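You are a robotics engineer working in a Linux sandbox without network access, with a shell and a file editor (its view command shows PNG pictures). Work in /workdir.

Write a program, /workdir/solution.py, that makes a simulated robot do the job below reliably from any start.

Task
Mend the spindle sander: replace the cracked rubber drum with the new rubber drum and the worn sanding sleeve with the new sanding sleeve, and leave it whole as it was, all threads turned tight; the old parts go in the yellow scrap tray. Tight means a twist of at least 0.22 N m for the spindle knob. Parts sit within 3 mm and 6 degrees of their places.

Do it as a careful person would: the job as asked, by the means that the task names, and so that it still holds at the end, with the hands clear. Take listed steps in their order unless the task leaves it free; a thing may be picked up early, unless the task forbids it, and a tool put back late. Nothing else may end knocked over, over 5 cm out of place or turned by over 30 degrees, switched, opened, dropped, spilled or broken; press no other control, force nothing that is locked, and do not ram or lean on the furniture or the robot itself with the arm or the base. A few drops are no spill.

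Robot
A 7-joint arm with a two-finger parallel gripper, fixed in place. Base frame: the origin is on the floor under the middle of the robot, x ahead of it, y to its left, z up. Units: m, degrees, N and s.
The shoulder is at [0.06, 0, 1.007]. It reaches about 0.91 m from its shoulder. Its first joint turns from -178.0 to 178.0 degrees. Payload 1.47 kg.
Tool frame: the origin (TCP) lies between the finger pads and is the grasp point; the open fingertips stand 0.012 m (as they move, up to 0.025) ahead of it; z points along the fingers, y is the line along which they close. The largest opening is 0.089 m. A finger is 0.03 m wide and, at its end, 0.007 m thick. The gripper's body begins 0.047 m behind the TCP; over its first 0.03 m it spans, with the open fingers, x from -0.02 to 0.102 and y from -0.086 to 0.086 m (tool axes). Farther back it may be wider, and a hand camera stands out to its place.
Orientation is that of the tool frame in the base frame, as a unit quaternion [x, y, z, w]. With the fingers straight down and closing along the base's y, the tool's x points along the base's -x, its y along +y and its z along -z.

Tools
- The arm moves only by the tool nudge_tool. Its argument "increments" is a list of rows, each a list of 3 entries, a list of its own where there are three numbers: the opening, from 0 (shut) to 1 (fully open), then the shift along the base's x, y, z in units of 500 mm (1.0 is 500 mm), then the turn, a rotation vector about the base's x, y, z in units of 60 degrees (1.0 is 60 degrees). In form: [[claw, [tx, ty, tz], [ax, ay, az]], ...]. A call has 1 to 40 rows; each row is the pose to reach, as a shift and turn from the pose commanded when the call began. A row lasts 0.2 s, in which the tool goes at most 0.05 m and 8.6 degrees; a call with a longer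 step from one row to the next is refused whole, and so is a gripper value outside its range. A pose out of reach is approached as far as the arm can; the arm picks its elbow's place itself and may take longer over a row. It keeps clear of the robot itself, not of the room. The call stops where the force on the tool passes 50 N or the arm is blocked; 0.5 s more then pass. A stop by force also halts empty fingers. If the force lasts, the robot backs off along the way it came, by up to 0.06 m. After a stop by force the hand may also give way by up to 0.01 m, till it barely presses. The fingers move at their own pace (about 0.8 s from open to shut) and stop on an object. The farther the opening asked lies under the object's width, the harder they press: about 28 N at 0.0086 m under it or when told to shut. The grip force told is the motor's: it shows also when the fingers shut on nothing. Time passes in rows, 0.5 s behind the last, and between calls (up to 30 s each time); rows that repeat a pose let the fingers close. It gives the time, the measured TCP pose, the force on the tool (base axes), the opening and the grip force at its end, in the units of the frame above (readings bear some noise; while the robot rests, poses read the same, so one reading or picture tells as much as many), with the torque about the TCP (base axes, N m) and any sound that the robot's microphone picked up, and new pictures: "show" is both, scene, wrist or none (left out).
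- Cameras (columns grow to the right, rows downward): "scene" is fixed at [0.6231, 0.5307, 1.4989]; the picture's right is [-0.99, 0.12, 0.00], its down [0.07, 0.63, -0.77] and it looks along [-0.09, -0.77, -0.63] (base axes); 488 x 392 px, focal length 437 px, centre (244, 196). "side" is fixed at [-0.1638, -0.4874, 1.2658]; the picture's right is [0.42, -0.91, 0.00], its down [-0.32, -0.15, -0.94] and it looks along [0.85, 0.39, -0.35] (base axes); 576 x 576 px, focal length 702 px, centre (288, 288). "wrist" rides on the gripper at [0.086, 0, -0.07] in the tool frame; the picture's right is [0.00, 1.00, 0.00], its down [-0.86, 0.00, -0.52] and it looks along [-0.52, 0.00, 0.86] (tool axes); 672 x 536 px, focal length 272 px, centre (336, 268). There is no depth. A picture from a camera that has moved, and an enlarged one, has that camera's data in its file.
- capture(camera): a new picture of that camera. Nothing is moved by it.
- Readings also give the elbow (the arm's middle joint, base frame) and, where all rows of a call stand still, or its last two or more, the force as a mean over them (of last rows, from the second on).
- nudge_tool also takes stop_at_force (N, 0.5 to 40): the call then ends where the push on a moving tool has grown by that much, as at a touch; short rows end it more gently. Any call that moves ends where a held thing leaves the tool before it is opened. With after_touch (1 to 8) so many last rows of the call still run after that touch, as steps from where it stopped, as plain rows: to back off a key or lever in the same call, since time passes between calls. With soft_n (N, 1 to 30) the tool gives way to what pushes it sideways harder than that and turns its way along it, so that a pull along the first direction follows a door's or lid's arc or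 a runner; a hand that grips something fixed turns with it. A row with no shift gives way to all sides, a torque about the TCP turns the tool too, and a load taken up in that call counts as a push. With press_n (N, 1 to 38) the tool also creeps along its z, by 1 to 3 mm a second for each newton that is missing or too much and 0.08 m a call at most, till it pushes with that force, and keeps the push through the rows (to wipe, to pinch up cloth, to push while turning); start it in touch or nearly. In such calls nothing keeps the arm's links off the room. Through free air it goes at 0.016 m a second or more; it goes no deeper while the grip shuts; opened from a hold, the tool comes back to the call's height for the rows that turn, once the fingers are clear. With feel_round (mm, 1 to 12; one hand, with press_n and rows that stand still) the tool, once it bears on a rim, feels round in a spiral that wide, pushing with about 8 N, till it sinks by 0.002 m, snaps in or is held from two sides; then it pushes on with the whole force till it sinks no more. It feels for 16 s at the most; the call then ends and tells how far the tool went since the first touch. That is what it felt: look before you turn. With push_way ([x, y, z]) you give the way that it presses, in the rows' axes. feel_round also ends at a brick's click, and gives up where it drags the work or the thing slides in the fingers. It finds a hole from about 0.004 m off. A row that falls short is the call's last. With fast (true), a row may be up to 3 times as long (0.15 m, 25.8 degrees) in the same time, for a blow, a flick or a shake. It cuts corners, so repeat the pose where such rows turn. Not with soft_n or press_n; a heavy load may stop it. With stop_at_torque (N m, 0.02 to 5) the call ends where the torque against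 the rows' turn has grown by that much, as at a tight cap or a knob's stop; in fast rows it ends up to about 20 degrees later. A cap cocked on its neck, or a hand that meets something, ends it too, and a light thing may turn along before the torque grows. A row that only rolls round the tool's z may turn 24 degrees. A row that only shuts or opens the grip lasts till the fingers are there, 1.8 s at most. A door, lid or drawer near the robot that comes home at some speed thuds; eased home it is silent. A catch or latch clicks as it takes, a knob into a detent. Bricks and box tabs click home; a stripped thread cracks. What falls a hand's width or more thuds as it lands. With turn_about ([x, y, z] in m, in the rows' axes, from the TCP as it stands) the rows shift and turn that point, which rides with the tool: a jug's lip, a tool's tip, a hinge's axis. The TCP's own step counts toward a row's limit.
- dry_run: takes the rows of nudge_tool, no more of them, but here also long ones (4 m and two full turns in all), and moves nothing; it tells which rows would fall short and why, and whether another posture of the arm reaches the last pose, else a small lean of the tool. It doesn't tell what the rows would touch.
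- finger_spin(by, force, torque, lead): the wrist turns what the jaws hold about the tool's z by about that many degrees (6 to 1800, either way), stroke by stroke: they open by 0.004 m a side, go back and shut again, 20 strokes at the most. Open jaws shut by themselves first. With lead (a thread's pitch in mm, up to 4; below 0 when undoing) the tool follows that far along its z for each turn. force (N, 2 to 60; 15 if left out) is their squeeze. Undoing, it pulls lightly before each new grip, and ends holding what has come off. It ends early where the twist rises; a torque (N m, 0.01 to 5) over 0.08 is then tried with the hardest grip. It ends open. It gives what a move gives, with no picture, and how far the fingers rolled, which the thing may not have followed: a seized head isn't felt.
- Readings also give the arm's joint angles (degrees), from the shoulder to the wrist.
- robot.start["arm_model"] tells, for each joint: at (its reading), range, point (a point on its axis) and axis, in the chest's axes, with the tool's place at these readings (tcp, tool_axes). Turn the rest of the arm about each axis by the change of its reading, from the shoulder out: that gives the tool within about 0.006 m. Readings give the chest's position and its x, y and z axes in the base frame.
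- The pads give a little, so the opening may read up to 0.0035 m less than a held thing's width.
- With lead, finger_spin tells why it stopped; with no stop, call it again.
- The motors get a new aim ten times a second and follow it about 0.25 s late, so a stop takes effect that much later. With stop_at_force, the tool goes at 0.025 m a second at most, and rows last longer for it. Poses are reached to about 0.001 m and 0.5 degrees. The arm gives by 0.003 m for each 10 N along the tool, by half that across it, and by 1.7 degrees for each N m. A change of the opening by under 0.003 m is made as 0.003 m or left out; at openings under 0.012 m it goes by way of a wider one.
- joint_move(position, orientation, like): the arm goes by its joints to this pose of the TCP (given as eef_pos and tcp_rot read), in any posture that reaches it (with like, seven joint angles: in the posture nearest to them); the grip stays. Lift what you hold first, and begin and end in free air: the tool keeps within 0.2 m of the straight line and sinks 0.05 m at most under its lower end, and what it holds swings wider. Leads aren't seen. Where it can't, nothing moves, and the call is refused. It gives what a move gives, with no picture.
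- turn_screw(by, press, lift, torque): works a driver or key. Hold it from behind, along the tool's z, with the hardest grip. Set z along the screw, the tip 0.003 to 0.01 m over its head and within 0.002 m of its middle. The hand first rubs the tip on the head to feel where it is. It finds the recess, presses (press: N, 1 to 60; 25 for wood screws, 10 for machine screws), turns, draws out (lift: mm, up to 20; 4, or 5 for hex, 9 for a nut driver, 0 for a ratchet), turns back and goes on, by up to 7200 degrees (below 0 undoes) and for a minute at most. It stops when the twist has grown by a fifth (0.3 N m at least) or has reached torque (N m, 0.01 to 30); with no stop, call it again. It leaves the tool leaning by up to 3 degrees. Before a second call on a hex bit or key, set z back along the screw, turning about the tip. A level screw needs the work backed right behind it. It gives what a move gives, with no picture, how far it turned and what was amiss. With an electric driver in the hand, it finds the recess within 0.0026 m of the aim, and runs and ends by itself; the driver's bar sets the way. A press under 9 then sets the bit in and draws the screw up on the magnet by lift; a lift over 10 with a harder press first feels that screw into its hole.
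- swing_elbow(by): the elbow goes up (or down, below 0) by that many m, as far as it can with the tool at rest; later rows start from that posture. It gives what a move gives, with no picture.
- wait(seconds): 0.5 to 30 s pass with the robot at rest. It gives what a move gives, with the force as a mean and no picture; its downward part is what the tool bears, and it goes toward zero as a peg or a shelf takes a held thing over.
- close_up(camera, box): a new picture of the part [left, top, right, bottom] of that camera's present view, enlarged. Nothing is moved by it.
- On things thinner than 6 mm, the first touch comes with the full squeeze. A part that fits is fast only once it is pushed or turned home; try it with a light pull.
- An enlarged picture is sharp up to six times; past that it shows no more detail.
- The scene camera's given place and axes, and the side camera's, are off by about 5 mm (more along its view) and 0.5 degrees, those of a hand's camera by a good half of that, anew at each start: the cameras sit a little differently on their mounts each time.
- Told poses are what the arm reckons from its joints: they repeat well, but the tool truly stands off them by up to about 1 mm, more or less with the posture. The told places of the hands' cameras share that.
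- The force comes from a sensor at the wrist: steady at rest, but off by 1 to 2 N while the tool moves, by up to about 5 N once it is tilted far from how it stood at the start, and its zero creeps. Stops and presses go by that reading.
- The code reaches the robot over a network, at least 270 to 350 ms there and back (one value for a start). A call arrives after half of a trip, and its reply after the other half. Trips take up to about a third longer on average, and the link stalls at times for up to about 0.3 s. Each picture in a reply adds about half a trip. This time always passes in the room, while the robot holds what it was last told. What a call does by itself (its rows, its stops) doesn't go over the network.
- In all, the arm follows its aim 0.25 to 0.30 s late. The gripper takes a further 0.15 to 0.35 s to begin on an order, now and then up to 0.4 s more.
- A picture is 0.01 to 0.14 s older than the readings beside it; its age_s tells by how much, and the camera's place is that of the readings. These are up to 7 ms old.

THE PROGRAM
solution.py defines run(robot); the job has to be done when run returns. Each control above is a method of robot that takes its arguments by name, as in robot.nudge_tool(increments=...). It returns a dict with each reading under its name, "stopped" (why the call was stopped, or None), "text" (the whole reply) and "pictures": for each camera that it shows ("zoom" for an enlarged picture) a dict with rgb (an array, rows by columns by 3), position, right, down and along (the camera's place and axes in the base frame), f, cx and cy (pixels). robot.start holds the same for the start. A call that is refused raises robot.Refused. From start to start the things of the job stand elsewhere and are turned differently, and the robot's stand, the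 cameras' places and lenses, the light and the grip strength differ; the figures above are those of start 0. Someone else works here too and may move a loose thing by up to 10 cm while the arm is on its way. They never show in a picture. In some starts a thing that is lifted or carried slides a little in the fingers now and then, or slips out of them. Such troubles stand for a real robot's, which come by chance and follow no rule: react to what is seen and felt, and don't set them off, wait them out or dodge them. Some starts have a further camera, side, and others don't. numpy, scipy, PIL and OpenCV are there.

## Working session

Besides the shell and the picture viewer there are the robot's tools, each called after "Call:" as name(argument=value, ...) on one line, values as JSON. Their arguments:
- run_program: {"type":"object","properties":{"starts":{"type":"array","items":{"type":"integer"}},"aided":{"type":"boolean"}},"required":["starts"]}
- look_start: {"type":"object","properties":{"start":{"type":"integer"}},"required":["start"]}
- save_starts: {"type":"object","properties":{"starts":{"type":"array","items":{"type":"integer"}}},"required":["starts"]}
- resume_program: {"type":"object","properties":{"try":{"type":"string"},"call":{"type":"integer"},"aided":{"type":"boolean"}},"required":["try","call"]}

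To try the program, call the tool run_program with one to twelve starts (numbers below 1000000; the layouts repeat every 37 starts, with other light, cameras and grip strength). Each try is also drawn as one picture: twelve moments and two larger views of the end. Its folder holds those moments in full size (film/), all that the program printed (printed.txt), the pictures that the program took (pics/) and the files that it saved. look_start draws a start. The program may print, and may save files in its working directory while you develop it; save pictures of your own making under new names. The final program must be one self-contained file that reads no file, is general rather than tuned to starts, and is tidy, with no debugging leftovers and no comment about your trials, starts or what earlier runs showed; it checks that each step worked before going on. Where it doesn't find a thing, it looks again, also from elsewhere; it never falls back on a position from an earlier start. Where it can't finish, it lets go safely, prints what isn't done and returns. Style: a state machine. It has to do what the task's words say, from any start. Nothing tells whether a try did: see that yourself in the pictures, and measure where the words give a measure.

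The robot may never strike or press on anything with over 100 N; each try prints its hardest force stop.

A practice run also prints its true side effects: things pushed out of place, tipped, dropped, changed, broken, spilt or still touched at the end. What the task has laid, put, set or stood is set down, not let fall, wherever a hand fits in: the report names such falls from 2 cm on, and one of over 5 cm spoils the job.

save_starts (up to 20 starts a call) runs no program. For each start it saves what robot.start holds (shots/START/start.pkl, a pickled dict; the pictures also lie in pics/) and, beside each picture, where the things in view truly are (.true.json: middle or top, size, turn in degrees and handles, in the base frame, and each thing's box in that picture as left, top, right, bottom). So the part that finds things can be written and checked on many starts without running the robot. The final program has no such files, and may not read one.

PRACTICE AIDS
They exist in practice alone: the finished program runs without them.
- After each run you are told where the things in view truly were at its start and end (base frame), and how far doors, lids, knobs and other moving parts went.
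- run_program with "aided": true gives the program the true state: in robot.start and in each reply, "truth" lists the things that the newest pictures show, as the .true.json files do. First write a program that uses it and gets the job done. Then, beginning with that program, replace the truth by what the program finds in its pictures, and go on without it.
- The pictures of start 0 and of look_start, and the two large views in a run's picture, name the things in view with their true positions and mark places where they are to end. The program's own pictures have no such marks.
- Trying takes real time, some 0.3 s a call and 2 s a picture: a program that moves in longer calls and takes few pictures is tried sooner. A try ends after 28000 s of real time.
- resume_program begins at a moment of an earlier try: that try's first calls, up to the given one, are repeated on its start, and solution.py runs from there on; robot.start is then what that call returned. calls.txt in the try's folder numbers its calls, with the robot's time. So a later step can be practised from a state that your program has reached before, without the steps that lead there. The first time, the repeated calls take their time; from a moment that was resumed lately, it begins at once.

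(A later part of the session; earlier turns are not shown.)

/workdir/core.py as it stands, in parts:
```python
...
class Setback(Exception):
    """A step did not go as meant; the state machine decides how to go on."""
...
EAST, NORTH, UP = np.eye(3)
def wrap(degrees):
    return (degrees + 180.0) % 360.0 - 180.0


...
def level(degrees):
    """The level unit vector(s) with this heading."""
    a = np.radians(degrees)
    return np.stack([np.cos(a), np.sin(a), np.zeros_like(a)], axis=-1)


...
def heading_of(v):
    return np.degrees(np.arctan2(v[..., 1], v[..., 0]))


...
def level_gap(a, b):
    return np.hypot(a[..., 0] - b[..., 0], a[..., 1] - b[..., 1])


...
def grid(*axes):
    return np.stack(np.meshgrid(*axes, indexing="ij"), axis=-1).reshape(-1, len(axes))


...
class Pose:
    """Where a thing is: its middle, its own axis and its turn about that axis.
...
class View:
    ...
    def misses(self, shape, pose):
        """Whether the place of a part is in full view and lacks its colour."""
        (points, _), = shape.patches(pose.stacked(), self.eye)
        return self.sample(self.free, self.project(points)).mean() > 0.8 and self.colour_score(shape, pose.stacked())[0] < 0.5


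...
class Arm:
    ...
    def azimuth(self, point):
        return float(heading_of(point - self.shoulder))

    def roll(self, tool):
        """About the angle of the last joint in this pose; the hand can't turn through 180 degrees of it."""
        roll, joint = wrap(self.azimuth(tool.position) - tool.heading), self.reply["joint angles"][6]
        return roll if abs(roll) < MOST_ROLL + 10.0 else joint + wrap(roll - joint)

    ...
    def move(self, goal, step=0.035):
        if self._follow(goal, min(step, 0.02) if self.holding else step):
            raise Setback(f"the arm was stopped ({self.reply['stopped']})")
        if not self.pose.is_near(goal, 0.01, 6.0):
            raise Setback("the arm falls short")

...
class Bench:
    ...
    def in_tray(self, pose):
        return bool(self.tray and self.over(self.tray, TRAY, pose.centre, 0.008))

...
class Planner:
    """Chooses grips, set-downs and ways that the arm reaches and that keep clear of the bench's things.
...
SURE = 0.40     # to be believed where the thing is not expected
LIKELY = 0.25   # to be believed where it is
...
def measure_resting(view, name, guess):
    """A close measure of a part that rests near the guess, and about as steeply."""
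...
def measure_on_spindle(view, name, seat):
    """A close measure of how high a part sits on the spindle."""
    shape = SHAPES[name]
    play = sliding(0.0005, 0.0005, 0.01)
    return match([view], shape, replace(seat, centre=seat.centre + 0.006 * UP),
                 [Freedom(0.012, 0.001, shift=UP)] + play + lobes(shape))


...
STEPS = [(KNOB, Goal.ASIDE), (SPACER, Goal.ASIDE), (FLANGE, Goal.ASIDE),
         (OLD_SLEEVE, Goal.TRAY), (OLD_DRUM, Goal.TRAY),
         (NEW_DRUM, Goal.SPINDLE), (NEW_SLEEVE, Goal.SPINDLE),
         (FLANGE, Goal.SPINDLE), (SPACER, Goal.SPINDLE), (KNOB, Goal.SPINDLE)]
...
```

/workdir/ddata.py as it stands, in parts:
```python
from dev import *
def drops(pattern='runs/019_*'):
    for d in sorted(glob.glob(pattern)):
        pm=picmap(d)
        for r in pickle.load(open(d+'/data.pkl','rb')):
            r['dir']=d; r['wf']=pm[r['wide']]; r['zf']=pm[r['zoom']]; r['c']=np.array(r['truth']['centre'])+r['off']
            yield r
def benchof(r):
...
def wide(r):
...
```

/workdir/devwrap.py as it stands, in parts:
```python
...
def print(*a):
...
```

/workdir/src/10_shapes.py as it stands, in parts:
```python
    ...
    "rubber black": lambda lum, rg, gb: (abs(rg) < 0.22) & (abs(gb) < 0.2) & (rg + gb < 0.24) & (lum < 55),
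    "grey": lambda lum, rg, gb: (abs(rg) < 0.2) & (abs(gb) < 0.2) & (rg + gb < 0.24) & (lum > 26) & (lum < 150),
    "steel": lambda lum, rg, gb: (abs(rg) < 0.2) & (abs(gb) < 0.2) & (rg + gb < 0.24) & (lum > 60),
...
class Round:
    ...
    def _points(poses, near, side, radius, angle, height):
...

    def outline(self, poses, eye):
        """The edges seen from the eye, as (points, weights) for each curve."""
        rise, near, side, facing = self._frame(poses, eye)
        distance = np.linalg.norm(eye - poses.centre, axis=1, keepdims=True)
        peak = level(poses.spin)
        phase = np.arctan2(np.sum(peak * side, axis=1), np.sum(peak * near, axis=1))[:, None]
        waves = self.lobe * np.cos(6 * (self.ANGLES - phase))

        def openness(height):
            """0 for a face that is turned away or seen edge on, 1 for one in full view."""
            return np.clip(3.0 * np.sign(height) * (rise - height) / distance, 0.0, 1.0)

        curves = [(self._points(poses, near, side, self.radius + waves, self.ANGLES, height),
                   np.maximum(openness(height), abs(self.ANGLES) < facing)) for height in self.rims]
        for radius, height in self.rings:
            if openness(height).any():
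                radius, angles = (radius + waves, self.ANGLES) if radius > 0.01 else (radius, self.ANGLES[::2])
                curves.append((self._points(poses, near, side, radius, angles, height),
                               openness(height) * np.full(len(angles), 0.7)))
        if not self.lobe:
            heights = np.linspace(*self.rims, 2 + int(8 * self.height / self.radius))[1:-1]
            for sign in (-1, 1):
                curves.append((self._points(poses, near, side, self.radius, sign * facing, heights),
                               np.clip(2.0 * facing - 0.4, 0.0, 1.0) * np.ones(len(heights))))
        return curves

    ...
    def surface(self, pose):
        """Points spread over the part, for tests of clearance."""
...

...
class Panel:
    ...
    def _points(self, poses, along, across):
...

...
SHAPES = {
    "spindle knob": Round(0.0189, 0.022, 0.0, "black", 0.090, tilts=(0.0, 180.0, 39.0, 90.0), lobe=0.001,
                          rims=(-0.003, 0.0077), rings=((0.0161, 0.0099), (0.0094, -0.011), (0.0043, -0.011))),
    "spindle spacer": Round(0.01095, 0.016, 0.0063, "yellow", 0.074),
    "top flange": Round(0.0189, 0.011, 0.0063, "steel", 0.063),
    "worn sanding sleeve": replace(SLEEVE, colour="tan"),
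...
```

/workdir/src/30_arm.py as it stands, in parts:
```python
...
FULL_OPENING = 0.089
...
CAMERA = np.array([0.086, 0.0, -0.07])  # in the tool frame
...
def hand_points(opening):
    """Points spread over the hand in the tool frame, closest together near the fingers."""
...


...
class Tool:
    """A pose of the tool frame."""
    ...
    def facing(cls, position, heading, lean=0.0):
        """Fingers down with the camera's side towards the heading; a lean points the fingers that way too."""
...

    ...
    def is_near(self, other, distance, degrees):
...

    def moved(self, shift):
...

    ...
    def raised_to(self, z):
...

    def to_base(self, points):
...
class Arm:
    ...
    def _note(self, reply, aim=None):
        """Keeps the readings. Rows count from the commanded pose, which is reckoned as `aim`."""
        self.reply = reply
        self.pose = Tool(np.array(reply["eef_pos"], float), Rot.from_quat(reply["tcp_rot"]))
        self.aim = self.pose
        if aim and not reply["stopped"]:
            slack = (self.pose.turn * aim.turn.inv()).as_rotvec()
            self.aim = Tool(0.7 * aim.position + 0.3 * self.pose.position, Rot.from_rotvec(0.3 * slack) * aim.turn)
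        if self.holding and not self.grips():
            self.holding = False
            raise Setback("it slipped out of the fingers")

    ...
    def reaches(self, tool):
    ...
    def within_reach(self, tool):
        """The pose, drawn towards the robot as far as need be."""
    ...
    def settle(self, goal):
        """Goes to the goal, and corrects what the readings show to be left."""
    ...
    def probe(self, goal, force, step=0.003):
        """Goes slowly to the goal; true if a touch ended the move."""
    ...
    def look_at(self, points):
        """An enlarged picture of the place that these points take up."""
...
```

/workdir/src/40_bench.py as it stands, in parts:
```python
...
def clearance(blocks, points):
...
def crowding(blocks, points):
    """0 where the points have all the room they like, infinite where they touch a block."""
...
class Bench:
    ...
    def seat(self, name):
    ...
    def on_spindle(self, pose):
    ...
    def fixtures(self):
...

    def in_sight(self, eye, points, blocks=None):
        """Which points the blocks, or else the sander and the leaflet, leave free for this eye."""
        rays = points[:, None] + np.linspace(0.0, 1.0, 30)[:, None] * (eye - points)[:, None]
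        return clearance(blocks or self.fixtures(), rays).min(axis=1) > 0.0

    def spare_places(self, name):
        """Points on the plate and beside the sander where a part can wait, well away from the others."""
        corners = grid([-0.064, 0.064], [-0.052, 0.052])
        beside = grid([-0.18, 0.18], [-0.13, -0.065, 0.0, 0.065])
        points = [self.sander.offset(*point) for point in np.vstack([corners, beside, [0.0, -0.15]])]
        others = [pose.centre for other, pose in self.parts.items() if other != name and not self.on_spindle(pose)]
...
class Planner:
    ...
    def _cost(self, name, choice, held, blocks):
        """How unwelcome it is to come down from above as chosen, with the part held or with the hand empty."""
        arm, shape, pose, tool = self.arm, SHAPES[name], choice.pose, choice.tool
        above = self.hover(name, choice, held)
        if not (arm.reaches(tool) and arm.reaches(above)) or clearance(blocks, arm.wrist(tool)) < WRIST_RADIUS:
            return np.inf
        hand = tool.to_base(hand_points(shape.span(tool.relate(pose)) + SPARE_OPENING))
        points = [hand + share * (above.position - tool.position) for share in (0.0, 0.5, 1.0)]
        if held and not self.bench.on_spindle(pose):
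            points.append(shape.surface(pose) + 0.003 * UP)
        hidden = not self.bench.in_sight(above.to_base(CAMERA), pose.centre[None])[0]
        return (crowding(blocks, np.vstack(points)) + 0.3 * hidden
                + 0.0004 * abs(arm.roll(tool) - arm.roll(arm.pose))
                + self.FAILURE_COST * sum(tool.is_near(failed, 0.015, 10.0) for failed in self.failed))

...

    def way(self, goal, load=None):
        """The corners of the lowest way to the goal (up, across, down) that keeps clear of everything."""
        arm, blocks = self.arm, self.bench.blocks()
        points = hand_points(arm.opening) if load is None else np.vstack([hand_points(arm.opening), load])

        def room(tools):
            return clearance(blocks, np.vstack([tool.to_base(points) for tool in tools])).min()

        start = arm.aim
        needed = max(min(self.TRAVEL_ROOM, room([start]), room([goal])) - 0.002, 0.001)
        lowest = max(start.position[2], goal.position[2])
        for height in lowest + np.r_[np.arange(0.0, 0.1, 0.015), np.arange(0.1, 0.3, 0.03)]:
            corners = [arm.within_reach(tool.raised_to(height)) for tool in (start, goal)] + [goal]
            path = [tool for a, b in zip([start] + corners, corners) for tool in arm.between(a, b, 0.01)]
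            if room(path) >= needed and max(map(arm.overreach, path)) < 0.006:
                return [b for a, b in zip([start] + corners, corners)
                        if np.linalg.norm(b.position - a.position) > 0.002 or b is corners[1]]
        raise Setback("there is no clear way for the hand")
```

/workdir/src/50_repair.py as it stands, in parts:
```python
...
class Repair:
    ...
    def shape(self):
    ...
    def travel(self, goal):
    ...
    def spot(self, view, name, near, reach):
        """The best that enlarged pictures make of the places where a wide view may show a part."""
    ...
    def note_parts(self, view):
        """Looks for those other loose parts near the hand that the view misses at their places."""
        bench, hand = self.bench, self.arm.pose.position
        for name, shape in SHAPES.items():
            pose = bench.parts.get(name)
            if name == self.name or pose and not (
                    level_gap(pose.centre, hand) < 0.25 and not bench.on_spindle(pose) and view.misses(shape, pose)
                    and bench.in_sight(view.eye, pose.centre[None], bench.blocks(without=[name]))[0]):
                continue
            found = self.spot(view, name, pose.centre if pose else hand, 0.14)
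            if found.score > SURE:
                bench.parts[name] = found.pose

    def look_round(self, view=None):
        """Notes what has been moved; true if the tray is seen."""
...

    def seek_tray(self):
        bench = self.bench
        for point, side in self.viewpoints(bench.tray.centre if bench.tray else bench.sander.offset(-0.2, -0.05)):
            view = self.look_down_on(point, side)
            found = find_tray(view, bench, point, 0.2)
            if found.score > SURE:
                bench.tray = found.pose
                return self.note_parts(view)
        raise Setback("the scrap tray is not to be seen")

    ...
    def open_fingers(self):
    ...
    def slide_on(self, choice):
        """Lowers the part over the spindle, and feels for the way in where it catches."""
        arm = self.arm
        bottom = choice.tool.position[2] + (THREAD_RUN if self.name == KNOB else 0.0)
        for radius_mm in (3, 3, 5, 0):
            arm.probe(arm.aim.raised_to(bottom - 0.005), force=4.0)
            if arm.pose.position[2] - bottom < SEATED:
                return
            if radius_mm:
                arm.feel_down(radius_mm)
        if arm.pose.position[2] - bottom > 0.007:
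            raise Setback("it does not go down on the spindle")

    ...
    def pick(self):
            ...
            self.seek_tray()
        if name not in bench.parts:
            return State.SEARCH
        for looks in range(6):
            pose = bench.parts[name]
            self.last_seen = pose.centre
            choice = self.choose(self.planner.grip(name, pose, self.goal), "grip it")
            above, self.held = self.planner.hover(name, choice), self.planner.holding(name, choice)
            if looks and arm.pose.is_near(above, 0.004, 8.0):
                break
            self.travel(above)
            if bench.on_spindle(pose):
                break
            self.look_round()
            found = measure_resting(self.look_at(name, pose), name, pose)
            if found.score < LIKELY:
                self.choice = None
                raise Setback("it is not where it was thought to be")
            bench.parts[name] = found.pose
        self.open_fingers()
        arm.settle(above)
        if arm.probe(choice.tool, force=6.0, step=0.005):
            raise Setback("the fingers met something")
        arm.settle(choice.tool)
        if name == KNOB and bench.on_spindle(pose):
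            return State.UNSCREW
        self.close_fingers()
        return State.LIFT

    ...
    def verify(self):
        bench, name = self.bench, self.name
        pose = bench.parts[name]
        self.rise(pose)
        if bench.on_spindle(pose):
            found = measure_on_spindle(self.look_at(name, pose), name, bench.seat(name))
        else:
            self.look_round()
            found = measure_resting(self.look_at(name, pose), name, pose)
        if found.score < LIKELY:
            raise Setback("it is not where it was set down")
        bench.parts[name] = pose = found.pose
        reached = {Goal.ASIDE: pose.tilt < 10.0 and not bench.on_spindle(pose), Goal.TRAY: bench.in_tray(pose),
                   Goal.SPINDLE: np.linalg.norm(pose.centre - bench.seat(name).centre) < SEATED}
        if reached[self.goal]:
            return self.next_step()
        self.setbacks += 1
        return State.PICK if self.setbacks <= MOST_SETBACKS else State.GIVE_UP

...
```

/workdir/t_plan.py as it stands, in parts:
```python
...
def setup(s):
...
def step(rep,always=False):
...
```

```bash
cd /workdir && python3 - <<'EOF'
import re
def sub(f,a,b):
    s=open(f).read(); assert s.count(a)==1,(f,a,s.count(a)); open(f,'w').write(s.replace(a,b))
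sub('src/10_shapes.py','''"grey": lambda lum, rg, gb: (abs(rg) < 0.2) & (abs(gb) < 0.2) & (rg + gb < 0.24) & (lum > 26) & (lum < 150),''',
'''"grey": lambda lum, rg, gb: (abs(rg) < 0.19) & (gb > -0.2) & (gb < 0.36) & (lum > 24) & (lum < 120),''')
sub('src/10_shapes.py','''            for sign in (-1, 1):
                curves.append((self._points(poses, near, side, self.radius, sign * facing, heights),
                               np.clip(2.0 * facing - 0.4, 0.0, 1.0) * np.ones(len(heights))))
''','''            length = np.clip(1.5 * np.sqrt(np.maximum(1.0 - (rise / distance) ** 2, 0.0)) - 0.2, 0.0, 1.0)
            for sign in (-1, 1):
                curves.append((self._points(poses, near, side, self.radius, sign * facing, heights),
                               length * np.clip(2.0 * facing - 0.4, 0.0, 1.0) * np.ones(len(heights))))
''')
sub('src/30_arm.py','''        if aim and not reply["stopped"]:
''','''        if aim and not reply["stopped"] and self.pose.is_near(aim, 0.004, 2.0):
''')
sub('src/40_bench.py','''    def in_sight(self, eye, points, blocks=None):
        """Which points the blocks, or else the sander and the leaflet, leave free for this eye."""
        rays = points[:, None] + np.linspace(0.0, 1.0, 30)[:, None] * (eye - points)[:, None]
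        return clearance(blocks or self.fixtures(), rays).min(axis=1) > 0.0
''','''    def in_sight(self, eye, points, blocks=None):
        """Which points the blocks, or else the sander and the leaflet, leave free for this eye."""
        rays = points[:, None] + np.linspace(0.0, 1.0, 30)[:, None] * (eye - points)[:, None]
        return clearance(blocks or self.fixtures(), rays).min(axis=1) > 0.0

    def hidden_share(self, eye, name, pose):
        """How much of a loose part the other things hide from this eye."""
        points = pose.centre + 0.8 * (SHAPES[name].surface(pose)[::2] - pose.centre)
        return 1.0 - np.mean(self.in_sight(eye, points, self.blocks(without=[name])))
''')
sub('src/40_bench.py','''        hidden = not self.bench.in_sight(above.to_base(CAMERA), pose.centre[None])[0]
        return (crowding(blocks, np.vstack(points)) + 0.3 * hidden
''','''        hidden = 0.0 if self.bench.on_spindle(pose) else self.bench.hidden_share(above.to_base(CAMERA), name, pose)
        return (crowding(blocks, np.vstack(points)) + 0.3 * hidden
''')
sub('src/40_bench.py','''    def way(self, goal, load=None):''','''    def viewpoint(self, name, pose, tool):
        """The tool's pose if it has a loose part in sight, or else the nearest over it that has."""
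        arm, blocks = self.arm, self.bench.blocks()
        others = [arm.within_reach(Tool.facing(tool.position + rise * UP, tool.heading + turn))
                  for rise, turn in grid([0.02, 0.06, 0.1], [0.0, 30.0, -30.0, 60.0, -60.0, 90.0, -90.0, 180.0])]
        options = [tool] + [each for each in others if arm.reaches(each) and clearance(
            blocks, each.to_base(hand_points(FULL_OPENING))).min() > self.TRAVEL_ROOM]
        return min(options, key=lambda each: max(self.bench.hidden_share(each.to_base(CAMERA), name, pose), 0.2))

    def way(self, goal, load=None):''')
sub('src/50_repair.py','''            if name == self.name or pose and not (
                    level_gap(pose.centre, hand) < 0.25 and not bench.on_spindle(pose) and view.misses(shape, pose)
                    and bench.in_sight(view.eye, pose.centre[None], bench.blocks(without=[name]))[0]):
                continue
            found = self.spot(view, name, pose.centre if pose else hand, 0.14)
            if found.score > SURE:
                bench.parts[name] = found.pose
''','''            missed = not pose or (level_gap(pose.centre, hand) < 0.25 and not bench.on_spindle(pose)
                                  and view.misses(shape, pose) and bench.hidden_share(view.eye, name, pose) < 0.1)
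            if missed and name != self.name:
                found = self.spot(view, name, pose.centre if pose else hand, 0.14)
                if found.score > SURE:
                    bench.parts[name] = found.pose
''')
sub('src/50_repair.py','''    def seek_tray(self):''','''    def measure(self, viewpoint):
        """Sees exactly where the step's part rests, and whether things round it have been moved."""
        pose = self.bench.parts[self.name]
        if not self.arm.pose.is_near(viewpoint, 0.004, 2.0):
            self.travel(viewpoint)
        self.look_round()
        found = measure_resting(self.look_at(self.name, pose), self.name, pose)
        if found.score < LIKELY:
            raise Setback("it is not where it was thought to be")
        self.bench.parts[self.name] = found.pose

    def seek_tray(self):''')
sub('src/50_repair.py','''            if looks and arm.pose.is_near(above, 0.004, 8.0):
                break
            self.travel(above)
            if bench.on_spindle(pose):
                break
            self.look_round()
            found = measure_resting(self.look_at(name, pose), name, pose)
            if found.score < LIKELY:
                self.choice = None
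                raise Setback("it is not where it was thought to be")
            bench.parts[name] = found.pose
        self.open_fingers()
        arm.settle(above)
''','''            if bench.on_spindle(pose):
                break
            viewpoint = self.planner.viewpoint(name, pose, above)
            if looks and arm.pose.is_near(viewpoint, 0.004, 8.0):
                break
            self.measure(viewpoint)
        self.travel(above)
        self.open_fingers()
        arm.settle(above)
''')
sub('src/50_repair.py','''            found = measure_on_spindle(self.look_at(name, pose), name, bench.seat(name))
        else:
            self.look_round()
            found = measure_resting(self.look_at(name, pose), name, pose)
        if found.score < LIKELY:
            raise Setback("it is not where it was set down")
        bench.parts[name] = pose = found.pose
''','''            found = measure_on_spindle(self.look_at(name, pose), name, bench.seat(name))
            if found.score < LIKELY:
                raise Setback("it is not to be seen on the spindle")
            bench.parts[name] = found.pose
        else:
            self.measure(self.planner.viewpoint(name, pose, self.arm.aim))
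        pose = bench.parts[name]
''')
sub('src/50_repair.py','''        for radius_mm in (3, 3, 5, 0):
            arm.probe(arm.aim.raised_to(bottom - 0.005), force=4.0)
''','''        for radius_mm in (0, 3, 3, 5, 0):
            arm.probe(arm.aim.raised_to(min(bottom, arm.pose.position[2]) - 0.006), force=4.0)
''')
EOF
grep -n "def travel" -A6 src/50_repair.py; export OMP_NUM_THREADS=1; python3 t_plan.py 0 1 20 27 28 34 35
```

```text
94:    def travel(self, goal):
95-        load = self.shape.surface(self.held) if self.arm.holding else None
96-        for corner in self.planner.way(goal, load):
97-            self.arm.move(corner)
98-
99-    def look(self):
100-        view = self.arm.look()
 0 (0.06,-0.05) (-0.06,-0.05) (0.06,0.05) 4.3s
 1 (0.06,-0.05) (-0.06,-0.05) (0.06,0.05) | new sand r120 l-24>l-24 t0 c2.67,2.00 3.0s (0.18,0.06) 7.1s
20 (0.06,-0.05) (-0.06,-0.05) (0.06,0.05) | new sand r-30 l36>l36 t0 c2.53,2.00 3.4s (0.18,0.06) 8.4s
27 (0.06,-0.05) (-0.06,-0.05) (0.06,0.05) | new rubb r-60 l12>l12 t0 c2.55,2.00 9.1s (0.18,0.06) | new rubb r-60 l0>l0 t0 c0.01,0.01 0.1s o0.005 14.1s
28 (0.06,-0.05) (-0.06,-0.05) (0.06,0.05) | new rubb r120 l-24>l-24 t0 c2.51,2.00 7.7s (0.18,0.06) 12.2s
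34 (-0.06,-0.05) (0.06,0.05) (-0.06,0.05) | worn san r-75 l12>l12 t0 c0.38,0.02 1.9s | cracked  r-15 l28>l28 t0 c0.45,0.01 3.9s | new rubb r30 l0>l0 t0 c0.78,0.02 0.7s 11.4s
35 (0.06,-0.05) (-0.06,-0.05) (0.06,0.05) | cracked  r-90 l12>l12 t0 c0.41,0.05 2.1s 6.4s
```

```bash
cd /workdir && python3 - <<'EOF'
def sub(f,a,b):
    s=open(f).read(); assert s.count(a)==1,(f,a,s.count(a)); open(f,'w').write(s.replace(a,b))
sub('src/40_bench.py','''    def hidden_share(self, eye, name, pose):
        """How much of a loose part the other things hide from this eye."""
        points = pose.centre + 0.8 * (SHAPES[name].surface(pose)[::2] - pose.centre)
        return 1.0 - np.mean(self.in_sight(eye, points, self.blocks(without=[name])))
''','''    def hidden_share(self, eye, name, pose, blocks=None):
        """How much of a loose part the other things hide from this eye."""
        points = pose.centre + 0.8 * (SHAPES[name].surface(pose)[::4] - pose.centre)
        return 1.0 - np.mean(self.in_sight(eye, points, blocks or self.blocks(without=[name])))
''')
sub('src/40_bench.py','''        hidden = 0.0 if self.bench.on_spindle(pose) else self.bench.hidden_share(above.to_base(CAMERA), name, pose)
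        return (crowding(blocks, np.vstack(points)) + 0.3 * hidden
''','''        cost = crowding(blocks, np.vstack(points))
        if cost < np.inf and not self.bench.on_spindle(pose):
            cost += 0.3 * self.bench.hidden_share(above.to_base(CAMERA), name, pose, blocks)
        return (cost
''')
sub('src/40_bench.py','''        return (cost
                + 0.0004 * abs(arm.roll(tool) - arm.roll(arm.pose))
''','''        return (cost + 0.0004 * abs(arm.roll(tool) - arm.roll(arm.pose))
''')
sub('src/50_repair.py','''        load = self.shape.surface(self.held) if self.arm.holding else None
        for corner in self.planner.way(goal, load):
            self.arm.move(corner)
''','''        if not self.arm.pose.is_near(goal, 0.004, 2.0):
            load = self.shape.surface(self.held) if self.arm.holding else None
            for corner in self.planner.way(goal, load):
                self.arm.move(corner)
''')
sub('src/50_repair.py','''        if not self.arm.pose.is_near(viewpoint, 0.004, 2.0):
            self.travel(viewpoint)
''','''        self.travel(viewpoint)
''')
EOF
cat t_drop.py; python3 - <<'EOF'
import pickle
r=pickle.load(open('/workdir/runs/019_start13/data.pkl','rb')); print(len(r)); print({k:(v if k not in('parts',) else list(v)) for k,v in r[0].items()})
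EOF
```

```text
from ddata import *
import time,sys
from multiprocessing import Pool
def one(r):
    n=r['name']; b=benchof(r); b.parts.pop(n,None); t=r['truth']
    if level_gap(r['c'],b.sander.centre)<0.012: return None
    w=wide(r); z=zoom(r); t0=time.process_time()
    S=sightings(w,b,n,r['point'],0.2,(0.0,) if SHAPES[n].lobe else (0.0,90.0)); t1=time.process_time()
    k=next((i for i,m in enumerate(S) if np.linalg.norm(w.project(m.pose.centre)-w.project(r['c']))*w.pixel_size(r['c'])<0.016),-1)
    p=S[k].pose.centre if k>=0 else r['c']
    sc=[measure_fallen(z,b,n,p)]
    m=max(sc); t2=time.process_time()
    im=np.zeros((9,9,3),np.uint8)
    cv2.putText(im,f"{r['dir'][-2:]} {r['zoom']} {t['tilt']} s{m.score:.2f}",(3,14),0,0.5,(255,255,0),1)
    return (f"{n[:12]:12} {r['dir'][-2:]} #{r['zoom']:3} tt{t['tilt']:3} rank{k:2}/{len(S):2} w{S[k].score if k>=0 else 0:.2f} other{max([x.score for i,x in enumerate(S) if i!=k],default=0):.2f} close {' '.join(f'{x.score:.2f}' for x in sc)} tilt{m.pose.tilt if m.pose else -1:.0f} err{((m.pose.centre-r['c'])*1000).round().astype(int) if m.pose else ''} {t1-t0:.0f}+{t2-t1:.0f}s",im,m.pose and vars(m.pose),m.score)
if __name__=='__main__':
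    cv2.setNumThreads(1)
    R=[r for r in drops() if (r['truth']['tilt']%180>5 or r['dir'][-2:] in ('13','15') or r['name']==KNOB) and (len(sys.argv)<2 or sys.argv[1] in r['name'])]
    with Pool(2) as P: O=P.map(one,R,1)
    for o in sorted(o[0] for o in O if o): print(o)
    pickle.dump([(r,o) for r,o in zip(R,O) if o],open('v/drop.pkl','wb'))
18
{'name': 'spindle knob', 'wide': 56, 'zoom': 57, 'truth': {'name': 'spindle knob', 'centre': [0.465, -0.301, 0.835], 'size': [0.038, 0.038, 0.022], 'yaw': -114.0, 'tilt': 0, 'foot_top_z': [0.824, 0.846]}, 'off': array([-0.00182802, -0.00079986, -0.0001341 ]), 'mount': array([-0.00089072,  0.00104745, -0.00012071, -0.00410199,  0.00310706,
       -0.00271851]), 'tool': (array([ 0.4117, -0.3347,  1.0142]), array([ 0.90092748,  0.43396507, -0.00199984,  0.        ])), 'opening': 0.0568, 'point': array([ 0.4375, -0.3039,  0.9676]), 'sander': {'centre': array([ 0.51817198, -0.29479986,  0.8238659 ]), 'axis': array([0., 0., 1.]), 'spin': np.float64(-134.8691701327339)}, 'tray': {'centre': array([ 0.6131202 , -0.12735925,  0.7698659 ]), 'axis': array([0., 0., 1.]), 'spin': np.float64(42.53337599824363)}, 'leaflet': {'centre': array([ 0.7437546 , -0.33276735,  0.8718659 ]), 'axis': array([0., 0., 1.]), 'spin': np.float64(-132.67389050396017)}, 'parts': ['cracked rubber drum', 'worn sanding sleeve', 'top flange', 'spindle spacer', 'new rubber drum', 'new sanding sleeve'], 'all': {'new rubber drum': {'name': 'new rubber drum', 'centre': [0.399, -0.528, 0.77], 'size': [0.032, 0.032, 0.06], 'yaw': 162.0, 'tilt': 0, 'foot_top_z': [0.74, 0.8]}, 'new sanding sleeve': {'name': 'new sanding sleeve', 'centre': [0.365, -0.4, 0.77], 'size': [0.036, 0.036, 0.059], 'yaw': 122.0, 'tilt': 0, 'foot_top_z': [0.74, 0.799]}, 'top flange': {'name': 'top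 flange', 'centre': [0.52, -0.294, 0.892], 'size': [0.036, 0.038, 0.011], 'yaw': -135.0, 'tilt': 0, 'foot_top_z': [0.887, 0.898]}, 'spindle spacer': {'name': 'spindle spacer', 'centre': [0.52, -0.294, 0.906], 'size': [0.021, 0.022, 0.016], 'yaw': -135.0, 'tilt': 0, 'foot_top_z': [0.898, 0.914]}, 'worn sanding sleeve': {'name': 'worn sanding sleeve', 'centre': [0.52, -0.294, 0.857], 'size': [0.036, 0.036, 0.059], 'yaw': -135.0, 'tilt': 0, 'foot_top_z': [0.827, 0.886]}, 'yellow scrap tray': {'name': 'yellow scrap tray', 'top': [0.618, -0.125, 0.744], 'size': [0.104, 0.144], 'yaw': -138.0}, 'sander leaflet': {'name': 'sander leaflet', 'centre': [0.76, -0.346, 0.873], 'size': [0.42, 0.193, 0.265], 'yaw': -133.0, 'tilt': 0, 'foot_top_z': [0.74, 1.005]}, 'scrap tray': {'name': 'scrap tray', 'centre': [0.618, -0.125, 0.755], 'size': [0.11, 0.15, 0.03], 'yaw': -138.0, 'tilt': 0, 'foot_top_z': [0.74, 0.77]}, 'spindle knob': {'name': 'spindle knob', 'centre': [0.465, -0.301, 0.835], 'size': [0.038, 0.038, 0.022], 'yaw': -114.0, 'tilt': 0, 'foot_top_z': [0.824, 0.846]}}}
```

```bash
cd /workdir && export OMP_NUM_THREADS=1; timeout 570 python3 t_drop.py > v/drop.txt; cut -c1-120 v/drop.txt
```

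```text
cracked rubb 13 #213 tt 90 rank 0/12 w0.47 other0.24 close 0.55 tilt90 err[0 0 1] 5+2s
cracked rubb 13 #217 tt 90 rank 0/ 7 w0.48 other0.33 close 0.57 tilt90 err[ 0 -1  1] 5+2s
cracked rubb 14 #176 tt 90 rank 0/13 w0.51 other0.33 close 0.62 tilt90 err[0 0 0] 4+3s
cracked rubb 14 #180 tt 90 rank 0/13 w0.50 other0.31 close 0.52 tilt90 err[0 0 0] 5+2s
cracked rubb 15 #162 tt  0 rank 0/12 w0.66 other0.31 close 0.66 tilt0 err[ 0 -1  0] 4+2s
cracked rubb 15 #166 tt  0 rank 0/15 w0.64 other0.28 close 0.62 tilt0 err[ 1 -1  0] 4+2s
cracked rubb 16 #151 tt 90 rank 0/16 w0.38 other0.31 close 0.41 tilt90 err[0 0 0] 4+2s
cracked rubb 16 #155 tt 90 rank 0/15 w0.43 other0.38 close 0.38 tilt90 err[0 0 0] 4+3s
cracked rubb 18 #182 tt 90 rank 1/13 w0.34 other0.45 close 0.46 tilt90 err[-1  0  0] 4+3s
cracked rubb 18 #186 tt 90 rank 0/ 6 w0.33 other0.24 close 0.41 tilt90 err[0 0 0] 5+2s
cracked rubb 19 #219 tt 90 rank 2/13 w0.35 other0.40 close 0.43 tilt90 err[0 1 0] 4+2s
cracked rubb 19 #223 tt 90 rank 0/10 w0.41 other0.38 close 0.52 tilt90 err[0 0 0] 4+3s
cracked rubb 21 #198 tt 91 rank 1/11 w0.39 other0.41 close 0.58 tilt90 err[0 0 0] 3+3s
cracked rubb 21 #202 tt 91 rank 0/14 w0.46 other0.36 close 0.62 tilt90 err[0 0 0] 4+3s
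cracked rubb 22 #160 tt102 rank 6/14 w0.25 other0.40 close 0.39 tilt74 err[ 1 -1 -1] 5+3s
cracked rubb 22 #164 tt102 rank 0/16 w0.44 other0.29 close 0.36 tilt90 err[-1  2 -5] 4+2s
cracked rubb 24 #163 tt 90 rank 0/14 w0.38 other0.24 close 0.44 tilt90 err[0 0 0] 4+2s
cracked rubb 24 #167 tt 90 rank 0/12 w0.48 other0.35 close 0.46 tilt90 err[0 0 0] 5+2s
cracked rubb 25 #156 tt 90 rank-1/17 w0.00 other0.67 close 0.00 tilt-1 err 4+0s
cracked rubb 25 #160 tt 90 rank 1/ 8 w0.28 other0.32 close 0.34 tilt79 err[1 1 7] 3+2s
new rubber d 13 #242 tt 90 rank 0/ 6 w0.69 other0.31 close 0.66 tilt90 err[0 0 1] 2+3s
new rubber d 13 #246 tt 90 rank 0/ 5 w0.64 other0.30 close 0.63 tilt90 err[0 0 1] 2+3s
new rubber d 14 #207 tt 90 rank 0/ 9 w0.57 other0.35 close 0.64 tilt90 err[1 1 1] 2+3s
new rubber d 14 #211 tt 90 rank 0/ 9 w0.66 other0.42 close 0.65 tilt90 err[0 0 1] 2+3s
new rubber d 15 #190 tt  0 rank 0/ 8 w0.68 other0.30 close 0.57 tilt0 err[1 0 0] 3+2s
new rubber d 15 #194 tt  0 rank 0/ 6 w0.71 other0.43 close 0.59 tilt0 err[1 1 0] 2+3s
new rubber d 16 #182 tt 90 rank 0/ 5 w0.66 other0.18 close 0.62 tilt90 err[1 0 1] 2+2s
new rubber d 16 #186 tt 90 rank 0/ 7 w0.70 other0.28 close 0.61 tilt90 err[1 0 1] 2+3s
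new rubber d 19 #256 tt 90 rank 0/ 4 w0.55 other0.27 close 0.61 tilt90 err[0 0 1] 2+3s
new rubber d 19 #260 tt 90 rank 0/ 2 w0.60 other0.19 close 0.53 tilt90 err[0 1 1] 1+3s
new rubber d 22 #192 tt 90 rank 0/ 8 w0.63 other0.39 close 0.64 tilt90 err[1 0 1] 2+3s
new rubber d 22 #196 tt 90 rank 0/ 8 w0.70 other0.22 close 0.61 tilt90 err[1 0 1] 3+3s
new rubber d 24 #192 tt 90 rank 0/ 3 w0.44 other0.26 close 0.47 tilt90 err[0 0 1] 2+2s
new rubber d 24 #196 tt 90 rank 0/ 5 w0.68 other0.26 close 0.61 tilt90 err[0 0 1] 2+3s
new sanding  13 #275 tt 90 rank 0/ 5 w0.64 other0.39 close 0.58 tilt90 err[ 0 -1  1] 2+3s
new sanding  13 #279 tt 90 rank 0/ 8 w0.64 other0.34 close 0.62 tilt90 err[ 1 -1  1] 1+3s
new sanding  15 #222 tt 90 rank 0/ 5 w0.57 other0.35 close 0.62 tilt90 err[1 0 1] 1+3s
new sanding  15 #226 tt 90 rank 0/ 4 w0.61 other0.25 close 0.65 tilt90 err[0 0 1] 1+3s
new sanding  21 #265 tt 90 rank 0/ 4 w0.49 other0.19 close 0.00 tilt-1 err 1+0s
new sanding  21 #269 tt 90 rank 0/ 4 w0.51 other0.19 close 0.30 tilt79 err[-1 -4 -1] 1+2s
new sanding  24 #221 tt 90 rank 0/ 3 w0.58 other0.26 close 0.56 tilt90 err[-1  0  0] 1+3s
new sanding  24 #225 tt 90 rank 0/ 5 w0.60 other0.27 close 0.57 tilt90 err[ 0 -1  0] 1+3s
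new sanding  25 #209 tt 90 rank 0/ 4 w0.55 other0.19 close 0.57 tilt90 err[ 1 -1  1] 1+3s
new sanding  25 #213 tt 90 rank 0/ 4 w0.63 other0.17 close 0.65 tilt90 err[0 0 1] 1+3s
new sanding  26 #333 tt 90 rank 0/ 3 w0.58 other0.20 close 0.57 tilt90 err[1 0 1] 1+3s
new sanding  26 #337 tt 90 rank 0/ 3 w0.51 other0.19 close 0.59 tilt90 err[ 1 -1  1] 1+3s
spindle knob 13 # 57 tt  0 rank 0/ 4 w0.53 other0.20 close 0.59 tilt0 err[0 0 0] 1+3s
spindle knob 13 # 61 tt  0 rank 0/ 2 w0.55 other0.20 close 0.54 tilt0 err[1 0 0] 1+3s
spindle knob 14 # 54 tt180 rank 1/ 5 w0.34 other0.39 close 0.40 tilt180 err[1 0 0] 1+3s
spindle knob 14 # 59 tt180 rank 0/ 4 w0.41 other0.17 close 0.51 tilt180 err[1 0 0] 1+3s
spindle knob 16 # 52 tt180 rank-1/ 5 w0.00 other0.20 close 0.09 tilt90 err[-20  32  92] 1+1s
spindle knob 16 # 56 tt180 rank 0/ 3 w0.33 other0.29 close 0.47 tilt180 err[0 0 0] 1+3s
spindle knob 17 # 58 tt  0 rank 0/ 4 w0.54 other0.18 close 0.54 tilt0 err[0 0 0] 1+3s
spindle knob 17 # 62 tt  0 rank 0/ 2 w0.55 other0.17 close 0.53 tilt0 err[-1  0  0] 1+3s
spindle knob 18 # 55 tt  0 rank 0/ 6 w0.53 other0.43 close 0.53 tilt0 err[0 0 0] 1+3s
spindle knob 18 # 59 tt  0 rank 0/ 2 w0.48 other0.16 close 0.52 tilt0 err[0 0 0] 1+3s
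spindle knob 22 # 52 tt180 rank 1/ 4 w0.37 other0.42 close 0.50 tilt180 err[-1  1  0] 1+3s
spindle knob 22 # 56 tt180 rank 0/ 2 w0.39 other0.30 close 0.58 tilt180 err[-1  0  0] 1+3s
spindle knob 24 # 52 tt  0 rank 0/ 5 w0.52 other0.39 close 0.53 tilt0 err[0 0 0] 1+3s
spindle knob 24 # 56 tt  0 rank 0/ 1 w0.55 other0.00 close 0.53 tilt0 err[ 0 -1  0] 1+3s
spindle knob 25 # 55 tt180 rank 0/ 4 w0.20 other0.18 close 0.48 tilt180 err[ 0 -1  0] 1+3s
spindle knob 25 # 59 tt180 rank 0/ 2 w0.35 other0.33 close 0.54 tilt180 err[ 0 -1  0] 1+3s
spindle knob 26 # 52 tt 39 rank 0/ 3 w0.36 other0.19 close 0.39 tilt39 err[0 0 0] 1+3s
spindle knob 26 # 56 tt 39 rank 0/ 2 w0.37 other0.17 close 0.37 tilt39 err[0 0 0] 0+3s
spindle spac 13 # 84 tt  0 rank 0/ 8 w0.58 other0.33 close 0.67 tilt0 err[ 0 -1  0] 3+1s
spindle spac 13 # 88 tt  0 rank 0/ 8 w0.72 other0.34 close 0.70 tilt0 err[ 0 -1  0] 3+1s
spindle spac 15 # 79 tt  0 rank 0/ 1 w0.72 other0.00 close 0.71 tilt0 err[1 0 0] 1+1s
spindle spac 15 # 83 tt  0 rank 0/ 6 w0.68 other0.20 close 0.68 tilt0 err[0 0 0] 2+1s
spindle spac 16 # 77 tt 90 rank 1/ 8 w0.32 other0.33 close 0.42 tilt90 err[ 0 -1  1] 2+1s
spindle spac 16 # 81 tt 90 rank 0/ 3 w0.37 other0.36 close 0.43 tilt90 err[-1 -1  1] 2+1s
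spindle spac 19 # 72 tt 90 rank 0/ 6 w0.36 other0.36 close 0.47 tilt90 err[1 1 1] 2+1s
spindle spac 19 # 76 tt 90 rank 0/ 7 w0.32 other0.29 close 0.45 tilt90 err[1 0 1] 3+1s
spindle spac 26 # 96 tt 90 rank 0/ 4 w0.37 other0.24 close 0.45 tilt90 err[ 0 -1  1] 2+1s
spindle spac 26 #100 tt 90 rank 0/ 4 w0.37 other0.34 close 0.40 tilt90 err[0 0 1] 2+1s
top flange   13 #110 tt  0 rank 0/12 w0.69 other0.35 close 0.57 tilt0 err[0 0 0] 2+1s
top flange   13 #114 tt  0 rank 0/12 w0.65 other0.26 close 0.57 tilt0 err[1 0 0] 2+1s
top flange   15 #102 tt  0 rank 0/13 w0.62 other0.61 close 0.52 tilt0 err[0 0 0] 3+1s
top flange   15 #106 tt  0 rank 0/13 w0.67 other0.38 close 0.52 tilt0 err[ 1 -1  0] 3+1s
worn sanding 13 #159 tt141 rank 0/16 w0.42 other0.36 close 0.38 tilt90 err[-11   4 -33] 3+3s
worn sanding 13 #163 tt141 rank 1/11 w0.35 other0.39 close 0.32 tilt90 err[ 13  -9 -33] 4+3s
worn sanding 14 #127 tt 64 rank 1/ 8 w0.28 other0.29 close 0.52 tilt63 err[0 0 1] 4+3s
worn sanding 14 #131 tt 64 rank 0/ 7 w0.33 other0.29 close 0.50 tilt63 err[1 1 1] 4+3s
worn sanding 15 #132 tt  0 rank 0/13 w0.38 other0.35 close 0.53 tilt0 err[ 1 -1 -1] 3+2s
worn sanding 15 #136 tt  0 rank-1/12 w0.00 other0.44 close 0.49 tilt0 err[ 0 -1 -1] 4+2s
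worn sanding 16 #124 tt 90 rank 0/13 w0.52 other0.28 close 0.57 tilt90 err[0 0 1] 3+3s
worn sanding 16 #128 tt 90 rank 0/14 w0.47 other0.44 close 0.54 tilt90 err[-1 -1  1] 3+3s
worn sanding 18 #153 tt114 rank 0/ 9 w0.38 other0.27 close 0.53 tilt65 err[-1  0  1] 4+3s
worn sanding 18 #157 tt114 rank 0/ 6 w0.34 other0.29 close 0.51 tilt65 err[-1  0  0] 4+3s
worn sanding 19 #168 tt 90 rank-1/10 w0.00 other0.38 close 0.00 tilt-1 err 3+0s
worn sanding 19 #172 tt 90 rank 0/ 9 w0.43 other0.33 close 0.51 tilt90 err[ 0 -1  0] 5+3s
worn sanding 21 #149 tt 90 rank 0/ 8 w0.48 other0.28 close 0.53 tilt90 err[0 0 0] 5+3s
worn sanding 21 #153 tt 90 rank 0/ 6 w0.54 other0.27 close 0.55 tilt90 err[0 0 0] 4+3s
worn sanding 22 #130 tt120 rank 0/10 w0.38 other0.30 close 0.58 tilt62 err[-1  0  1] 5+3s
worn sanding 22 #134 tt120 rank 0/ 8 w0.35 other0.33 close 0.59 tilt59 err[0 0 2] 4+3s
worn sanding 25 #132 tt 90 rank 0/10 w0.49 other0.33 close 0.56 tilt90 err[1 0 1] 5+3s
worn sanding 25 #136 tt 90 rank 0/14 w0.52 other0.36 close 0.55 tilt90 err[ 1 -1  1] 4+3s
```

```bash
cd /workdir && export OMP_NUM_THREADS=1; cat > t_plan2.py <<'EOF'
from t_plan import *
from ddata import benchof
from multiprocessing import Pool
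D=pickle.load(open('v/drop.pkl','rb')); best={}
for r,o in D:
    k=(r['name'],r['dir'])
    if o[2] and np.linalg.norm(o[2]['centre']-r['c'])<0.008 and (k not in best or o[3]>best[k][1][3]): best[k]=(r,o)
def one(k):
    r,o=best[k]; n=r['name']; s=int(r['dir'].split('start')[1]); p=Pose(**o[2])
    if p.tilt<5: return ''
    rep=setup(s); b=benchof(r); rep.bench=b; rep.planner=Planner(rep.arm,b); b.parts[n]=p
    rep.steps=[next(x for x in STEPS if x[0]==n)]; e=p.centre-b.sander.centre
    out=f"{n[:10]} {s} t{p.tilt:.0f} ({e@level(b.sander.spin):.2f},{e@level(b.sander.spin+90):.2f},{e[2]:.2f}) ax{wrap(heading_of(p.axis)-rep.arm.azimuth(p.centre)):.0f} d{level_gap(p.centre,rep.arm.shoulder):.2f} {'TRAY' if b.in_tray(p) else ''}"; t0=time.time()
    try:
        for i in range(6):
            if rep.steps: out+=step(rep,True).replace(n[:8],'')
    except Setback as e: out+=f' FAIL {e}'
    return out+(' UNDONE' if rep.steps else '')+'\n'
if __name__=='__main__':
    with Pool(2) as P:
        for o in P.imap(one,[k for k in sorted(best) if len(sys.argv)<2 or sys.argv[1] in k[0]]): print(o,end='',flush=True)
EOF
timeout 570 python3 t_plan2.py
```

```text
cracked ru 13 t90 (-0.16,-0.02,-0.06) ax-8 d0.58 TRAY FAIL there is no room to grip UNDONE
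cracked ru 14 t90 (-0.19,-0.03,-0.06) ax66 d0.62 TRAY |  r-68 l20>l20 t90 c1.53,0.31 0.4s
cracked ru 16 t90 (-0.13,0.07,-0.07) ax44 d0.58  FAIL there is no room to grip UNDONE
cracked ru 18 t90 (-0.28,0.03,-0.07) ax21 d0.66  |  r-111 l0E>l0 t90 c0.37,0.37 0.9s
cracked ru 19 t90 (-0.13,-0.01,-0.07) ax-38 d0.69  FAIL there is no room to grip UNDONE
cracked ru 21 t90 (-0.08,-0.06,0.02) ax-9 d0.45  |  r9 l0>l0 t90 c0.39,0.31 0.3s
cracked ru 22 t74 (-0.12,0.09,-0.06) ax-21 d0.62  FAIL there is no room to grip UNDONE
cracked ru 24 t90 (-0.11,-0.11,-0.07) ax-36 d0.53  |  r38 l55>l-35 t0 c0.76,0.18 2.5s
cracked ru 25 t79 (-0.22,0.03,-0.06) ax45 d0.66  |  r-47 l20>l9 t90 c6.74,6.68 2.0s (0.00,-0.15) |  r-132 l-24>l62 t0 c0.59,0.15 4.6s
new rubber 13 t90 (0.18,0.23,-0.07) ax7 d0.77  |  r-7 l12>l12 t90 c6.69,6.29 0.7s (0.18,0.07) |  r88 l-24>l62 t0 c2.49,2.07 2.1s (0.18,0.07) |  r-90 l0>l0 t0 c0.00,0.00 0.1s
new rubber 14 t90 (0.26,0.09,-0.07) ax71 d0.63  |  r-69 l-24>l62 t0 c2.45,2.00 3.9s (0.18,-0.13) |  r-60 l0>l0 t0 c0.01,0.01 0.1s
new rubber 16 t90 (0.21,0.20,-0.07) ax3 d0.70  |  r-93 l0E>l0 t90 c6.26,6.30 6.4s (0.18,0.07) |  r133 l-24>l62 t0 c2.54,2.07 6.1s (0.18,0.00) |  r-30 l0>l0 t0 c0.02,0.02 0.1s
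new rubber 19 t90 (0.14,0.29,-0.07) ax2 d0.92  FAIL there is no room to grip UNDONE
new rubber 22 t90 (0.14,-0.16,-0.07) ax27 d0.32  |  r-29 l55>l-35 t0 c2.60,2.01 2.2s (0.18,-0.13) |  r0 l0>l0 t0 c0.04,0.04 0.1s
new rubber 24 t90 (0.20,0.09,-0.07) ax48 d0.62  |  r-48 l0>l0 t90 c6.27,6.28 1.9s (0.18,-0.13) |  r101 l-24>l62 t0 c2.49,2.02 3.8s (0.18,-0.13) |  r60 l0>l0 t0 c0.01,0.01 0.1s
new sandin 13 t90 (0.08,-0.07,0.02) ax-14 d0.47  |  r15 l55>l-35 t0 c2.64,2.04 2.2s (-0.00,-0.15) |  r-120 l0>l0 t0 c0.01,0.01 0.1s
new sandin 15 t90 (0.03,-0.13,-0.07) ax-9 d0.41  |  r10 l55>l-35 t0 c2.62,2.04 1.6s (0.00,-0.15) |  r-120 l0>l0 t0 c0.01,0.01 0.1s
new sandin 21 t79 (0.11,0.08,-0.07) ax-57 d0.57  FAIL there is no room to grip UNDONE
new sandin 24 t90 (0.12,0.06,-0.07) ax-13 d0.60  FAIL there is no room to grip UNDONE
new sandin 25 t90 (0.24,-0.08,-0.07) ax39 d0.47  |  r139 l-24>l62 t0 c2.53,2.04 3.7s (0.18,-0.13) |  r45 l0>l0 t0 c0.02,0.02 0.1s
new sandin 26 t90 (0.27,0.08,-0.07) ax119 d0.65  |  r-117 l-24>l62 t0 c3.05,2.27 2.3s (0.18,-0.13) |  r-120 l0>l0 t0 c0.01,0.01 0.1s
spindle kn 14 t180 (0.12,-0.20,-0.07) ax36 d0.34  |  r-94 l-24>l62 t90 c4.76,4.27 5.5s (0.18,-0.13) |  r-89 l-24>l62 t0 c0.42,0.00 2.1s (0.18,-0.13)
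spindle kn 16 t180 (0.10,0.08,-0.07) ax48 d0.57  FAIL there is no room to grip UNDONE
spindle kn 22 t180 (0.07,0.02,0.01) ax40 d0.50  FAIL there is no clear way for the hand UNDONE
spindle kn 25 t180 (0.07,0.04,0.01) ax41 d0.58  |  r63 l-24>l62 t90 c4.81,4.63 5.6s (0.18,-0.13) |  r44 l-24>l62 t0 c0.44,0.01 2.0s (0.18,-0.13)
spindle kn 26 t39 (-0.12,-0.02,-0.07) ax137 d0.54  FAIL there is no room to grip UNDONE
spindle sp 16 t90 (0.05,-0.07,0.01) ax140 d0.41  |  r-139 l-24>l62 t0 c0.44,0.01 3.9s (0.06,-0.05)
spindle sp 19 t90 (-0.04,-0.01,0.01) ax42 d0.65  FAIL there is no room to grip UNDONE
spindle sp 26 t90 (-0.01,-0.07,0.01) ax-58 d0.47  |  r-121 l-24>l62 t0 c0.43,0.03 1.4s (-0.00,-0.15)
worn sandi 14 t63 (-0.19,-0.08,-0.05) ax82 d0.58 TRAY |  r-80 l0>l62 t0 c1.43,0.04 0.3s
worn sandi 16 t90 (-0.07,0.01,0.02) ax61 d0.51  |  r-59 l-24>l62 t0 c0.47,0.03 1.3s
worn sandi 18 t65 (-0.19,-0.15,-0.05) ax106 d0.46 TRAY |  r-109 l28>l3 t90 c0.94,0.32 0.2s
worn sandi 19 t90 (-0.21,0.01,-0.06) ax75 d0.74 TRAY FAIL there is no room to grip UNDONE
worn sandi 21 t90 (-0.20,0.02,-0.06) ax24 d0.57 TRAY FAIL there is no room to grip UNDONE
worn sandi 22 t59 (-0.23,-0.00,-0.05) ax57 d0.59 TRAY |  r-55 l0>l59 t0 c0.31,0.03 0.3s
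worn sandi 25 t90 (-0.20,-0.07,-0.06) ax71 d0.57 TRAY |  r-71 l0>l0 t90 c0.32,0.32 0.3s
```

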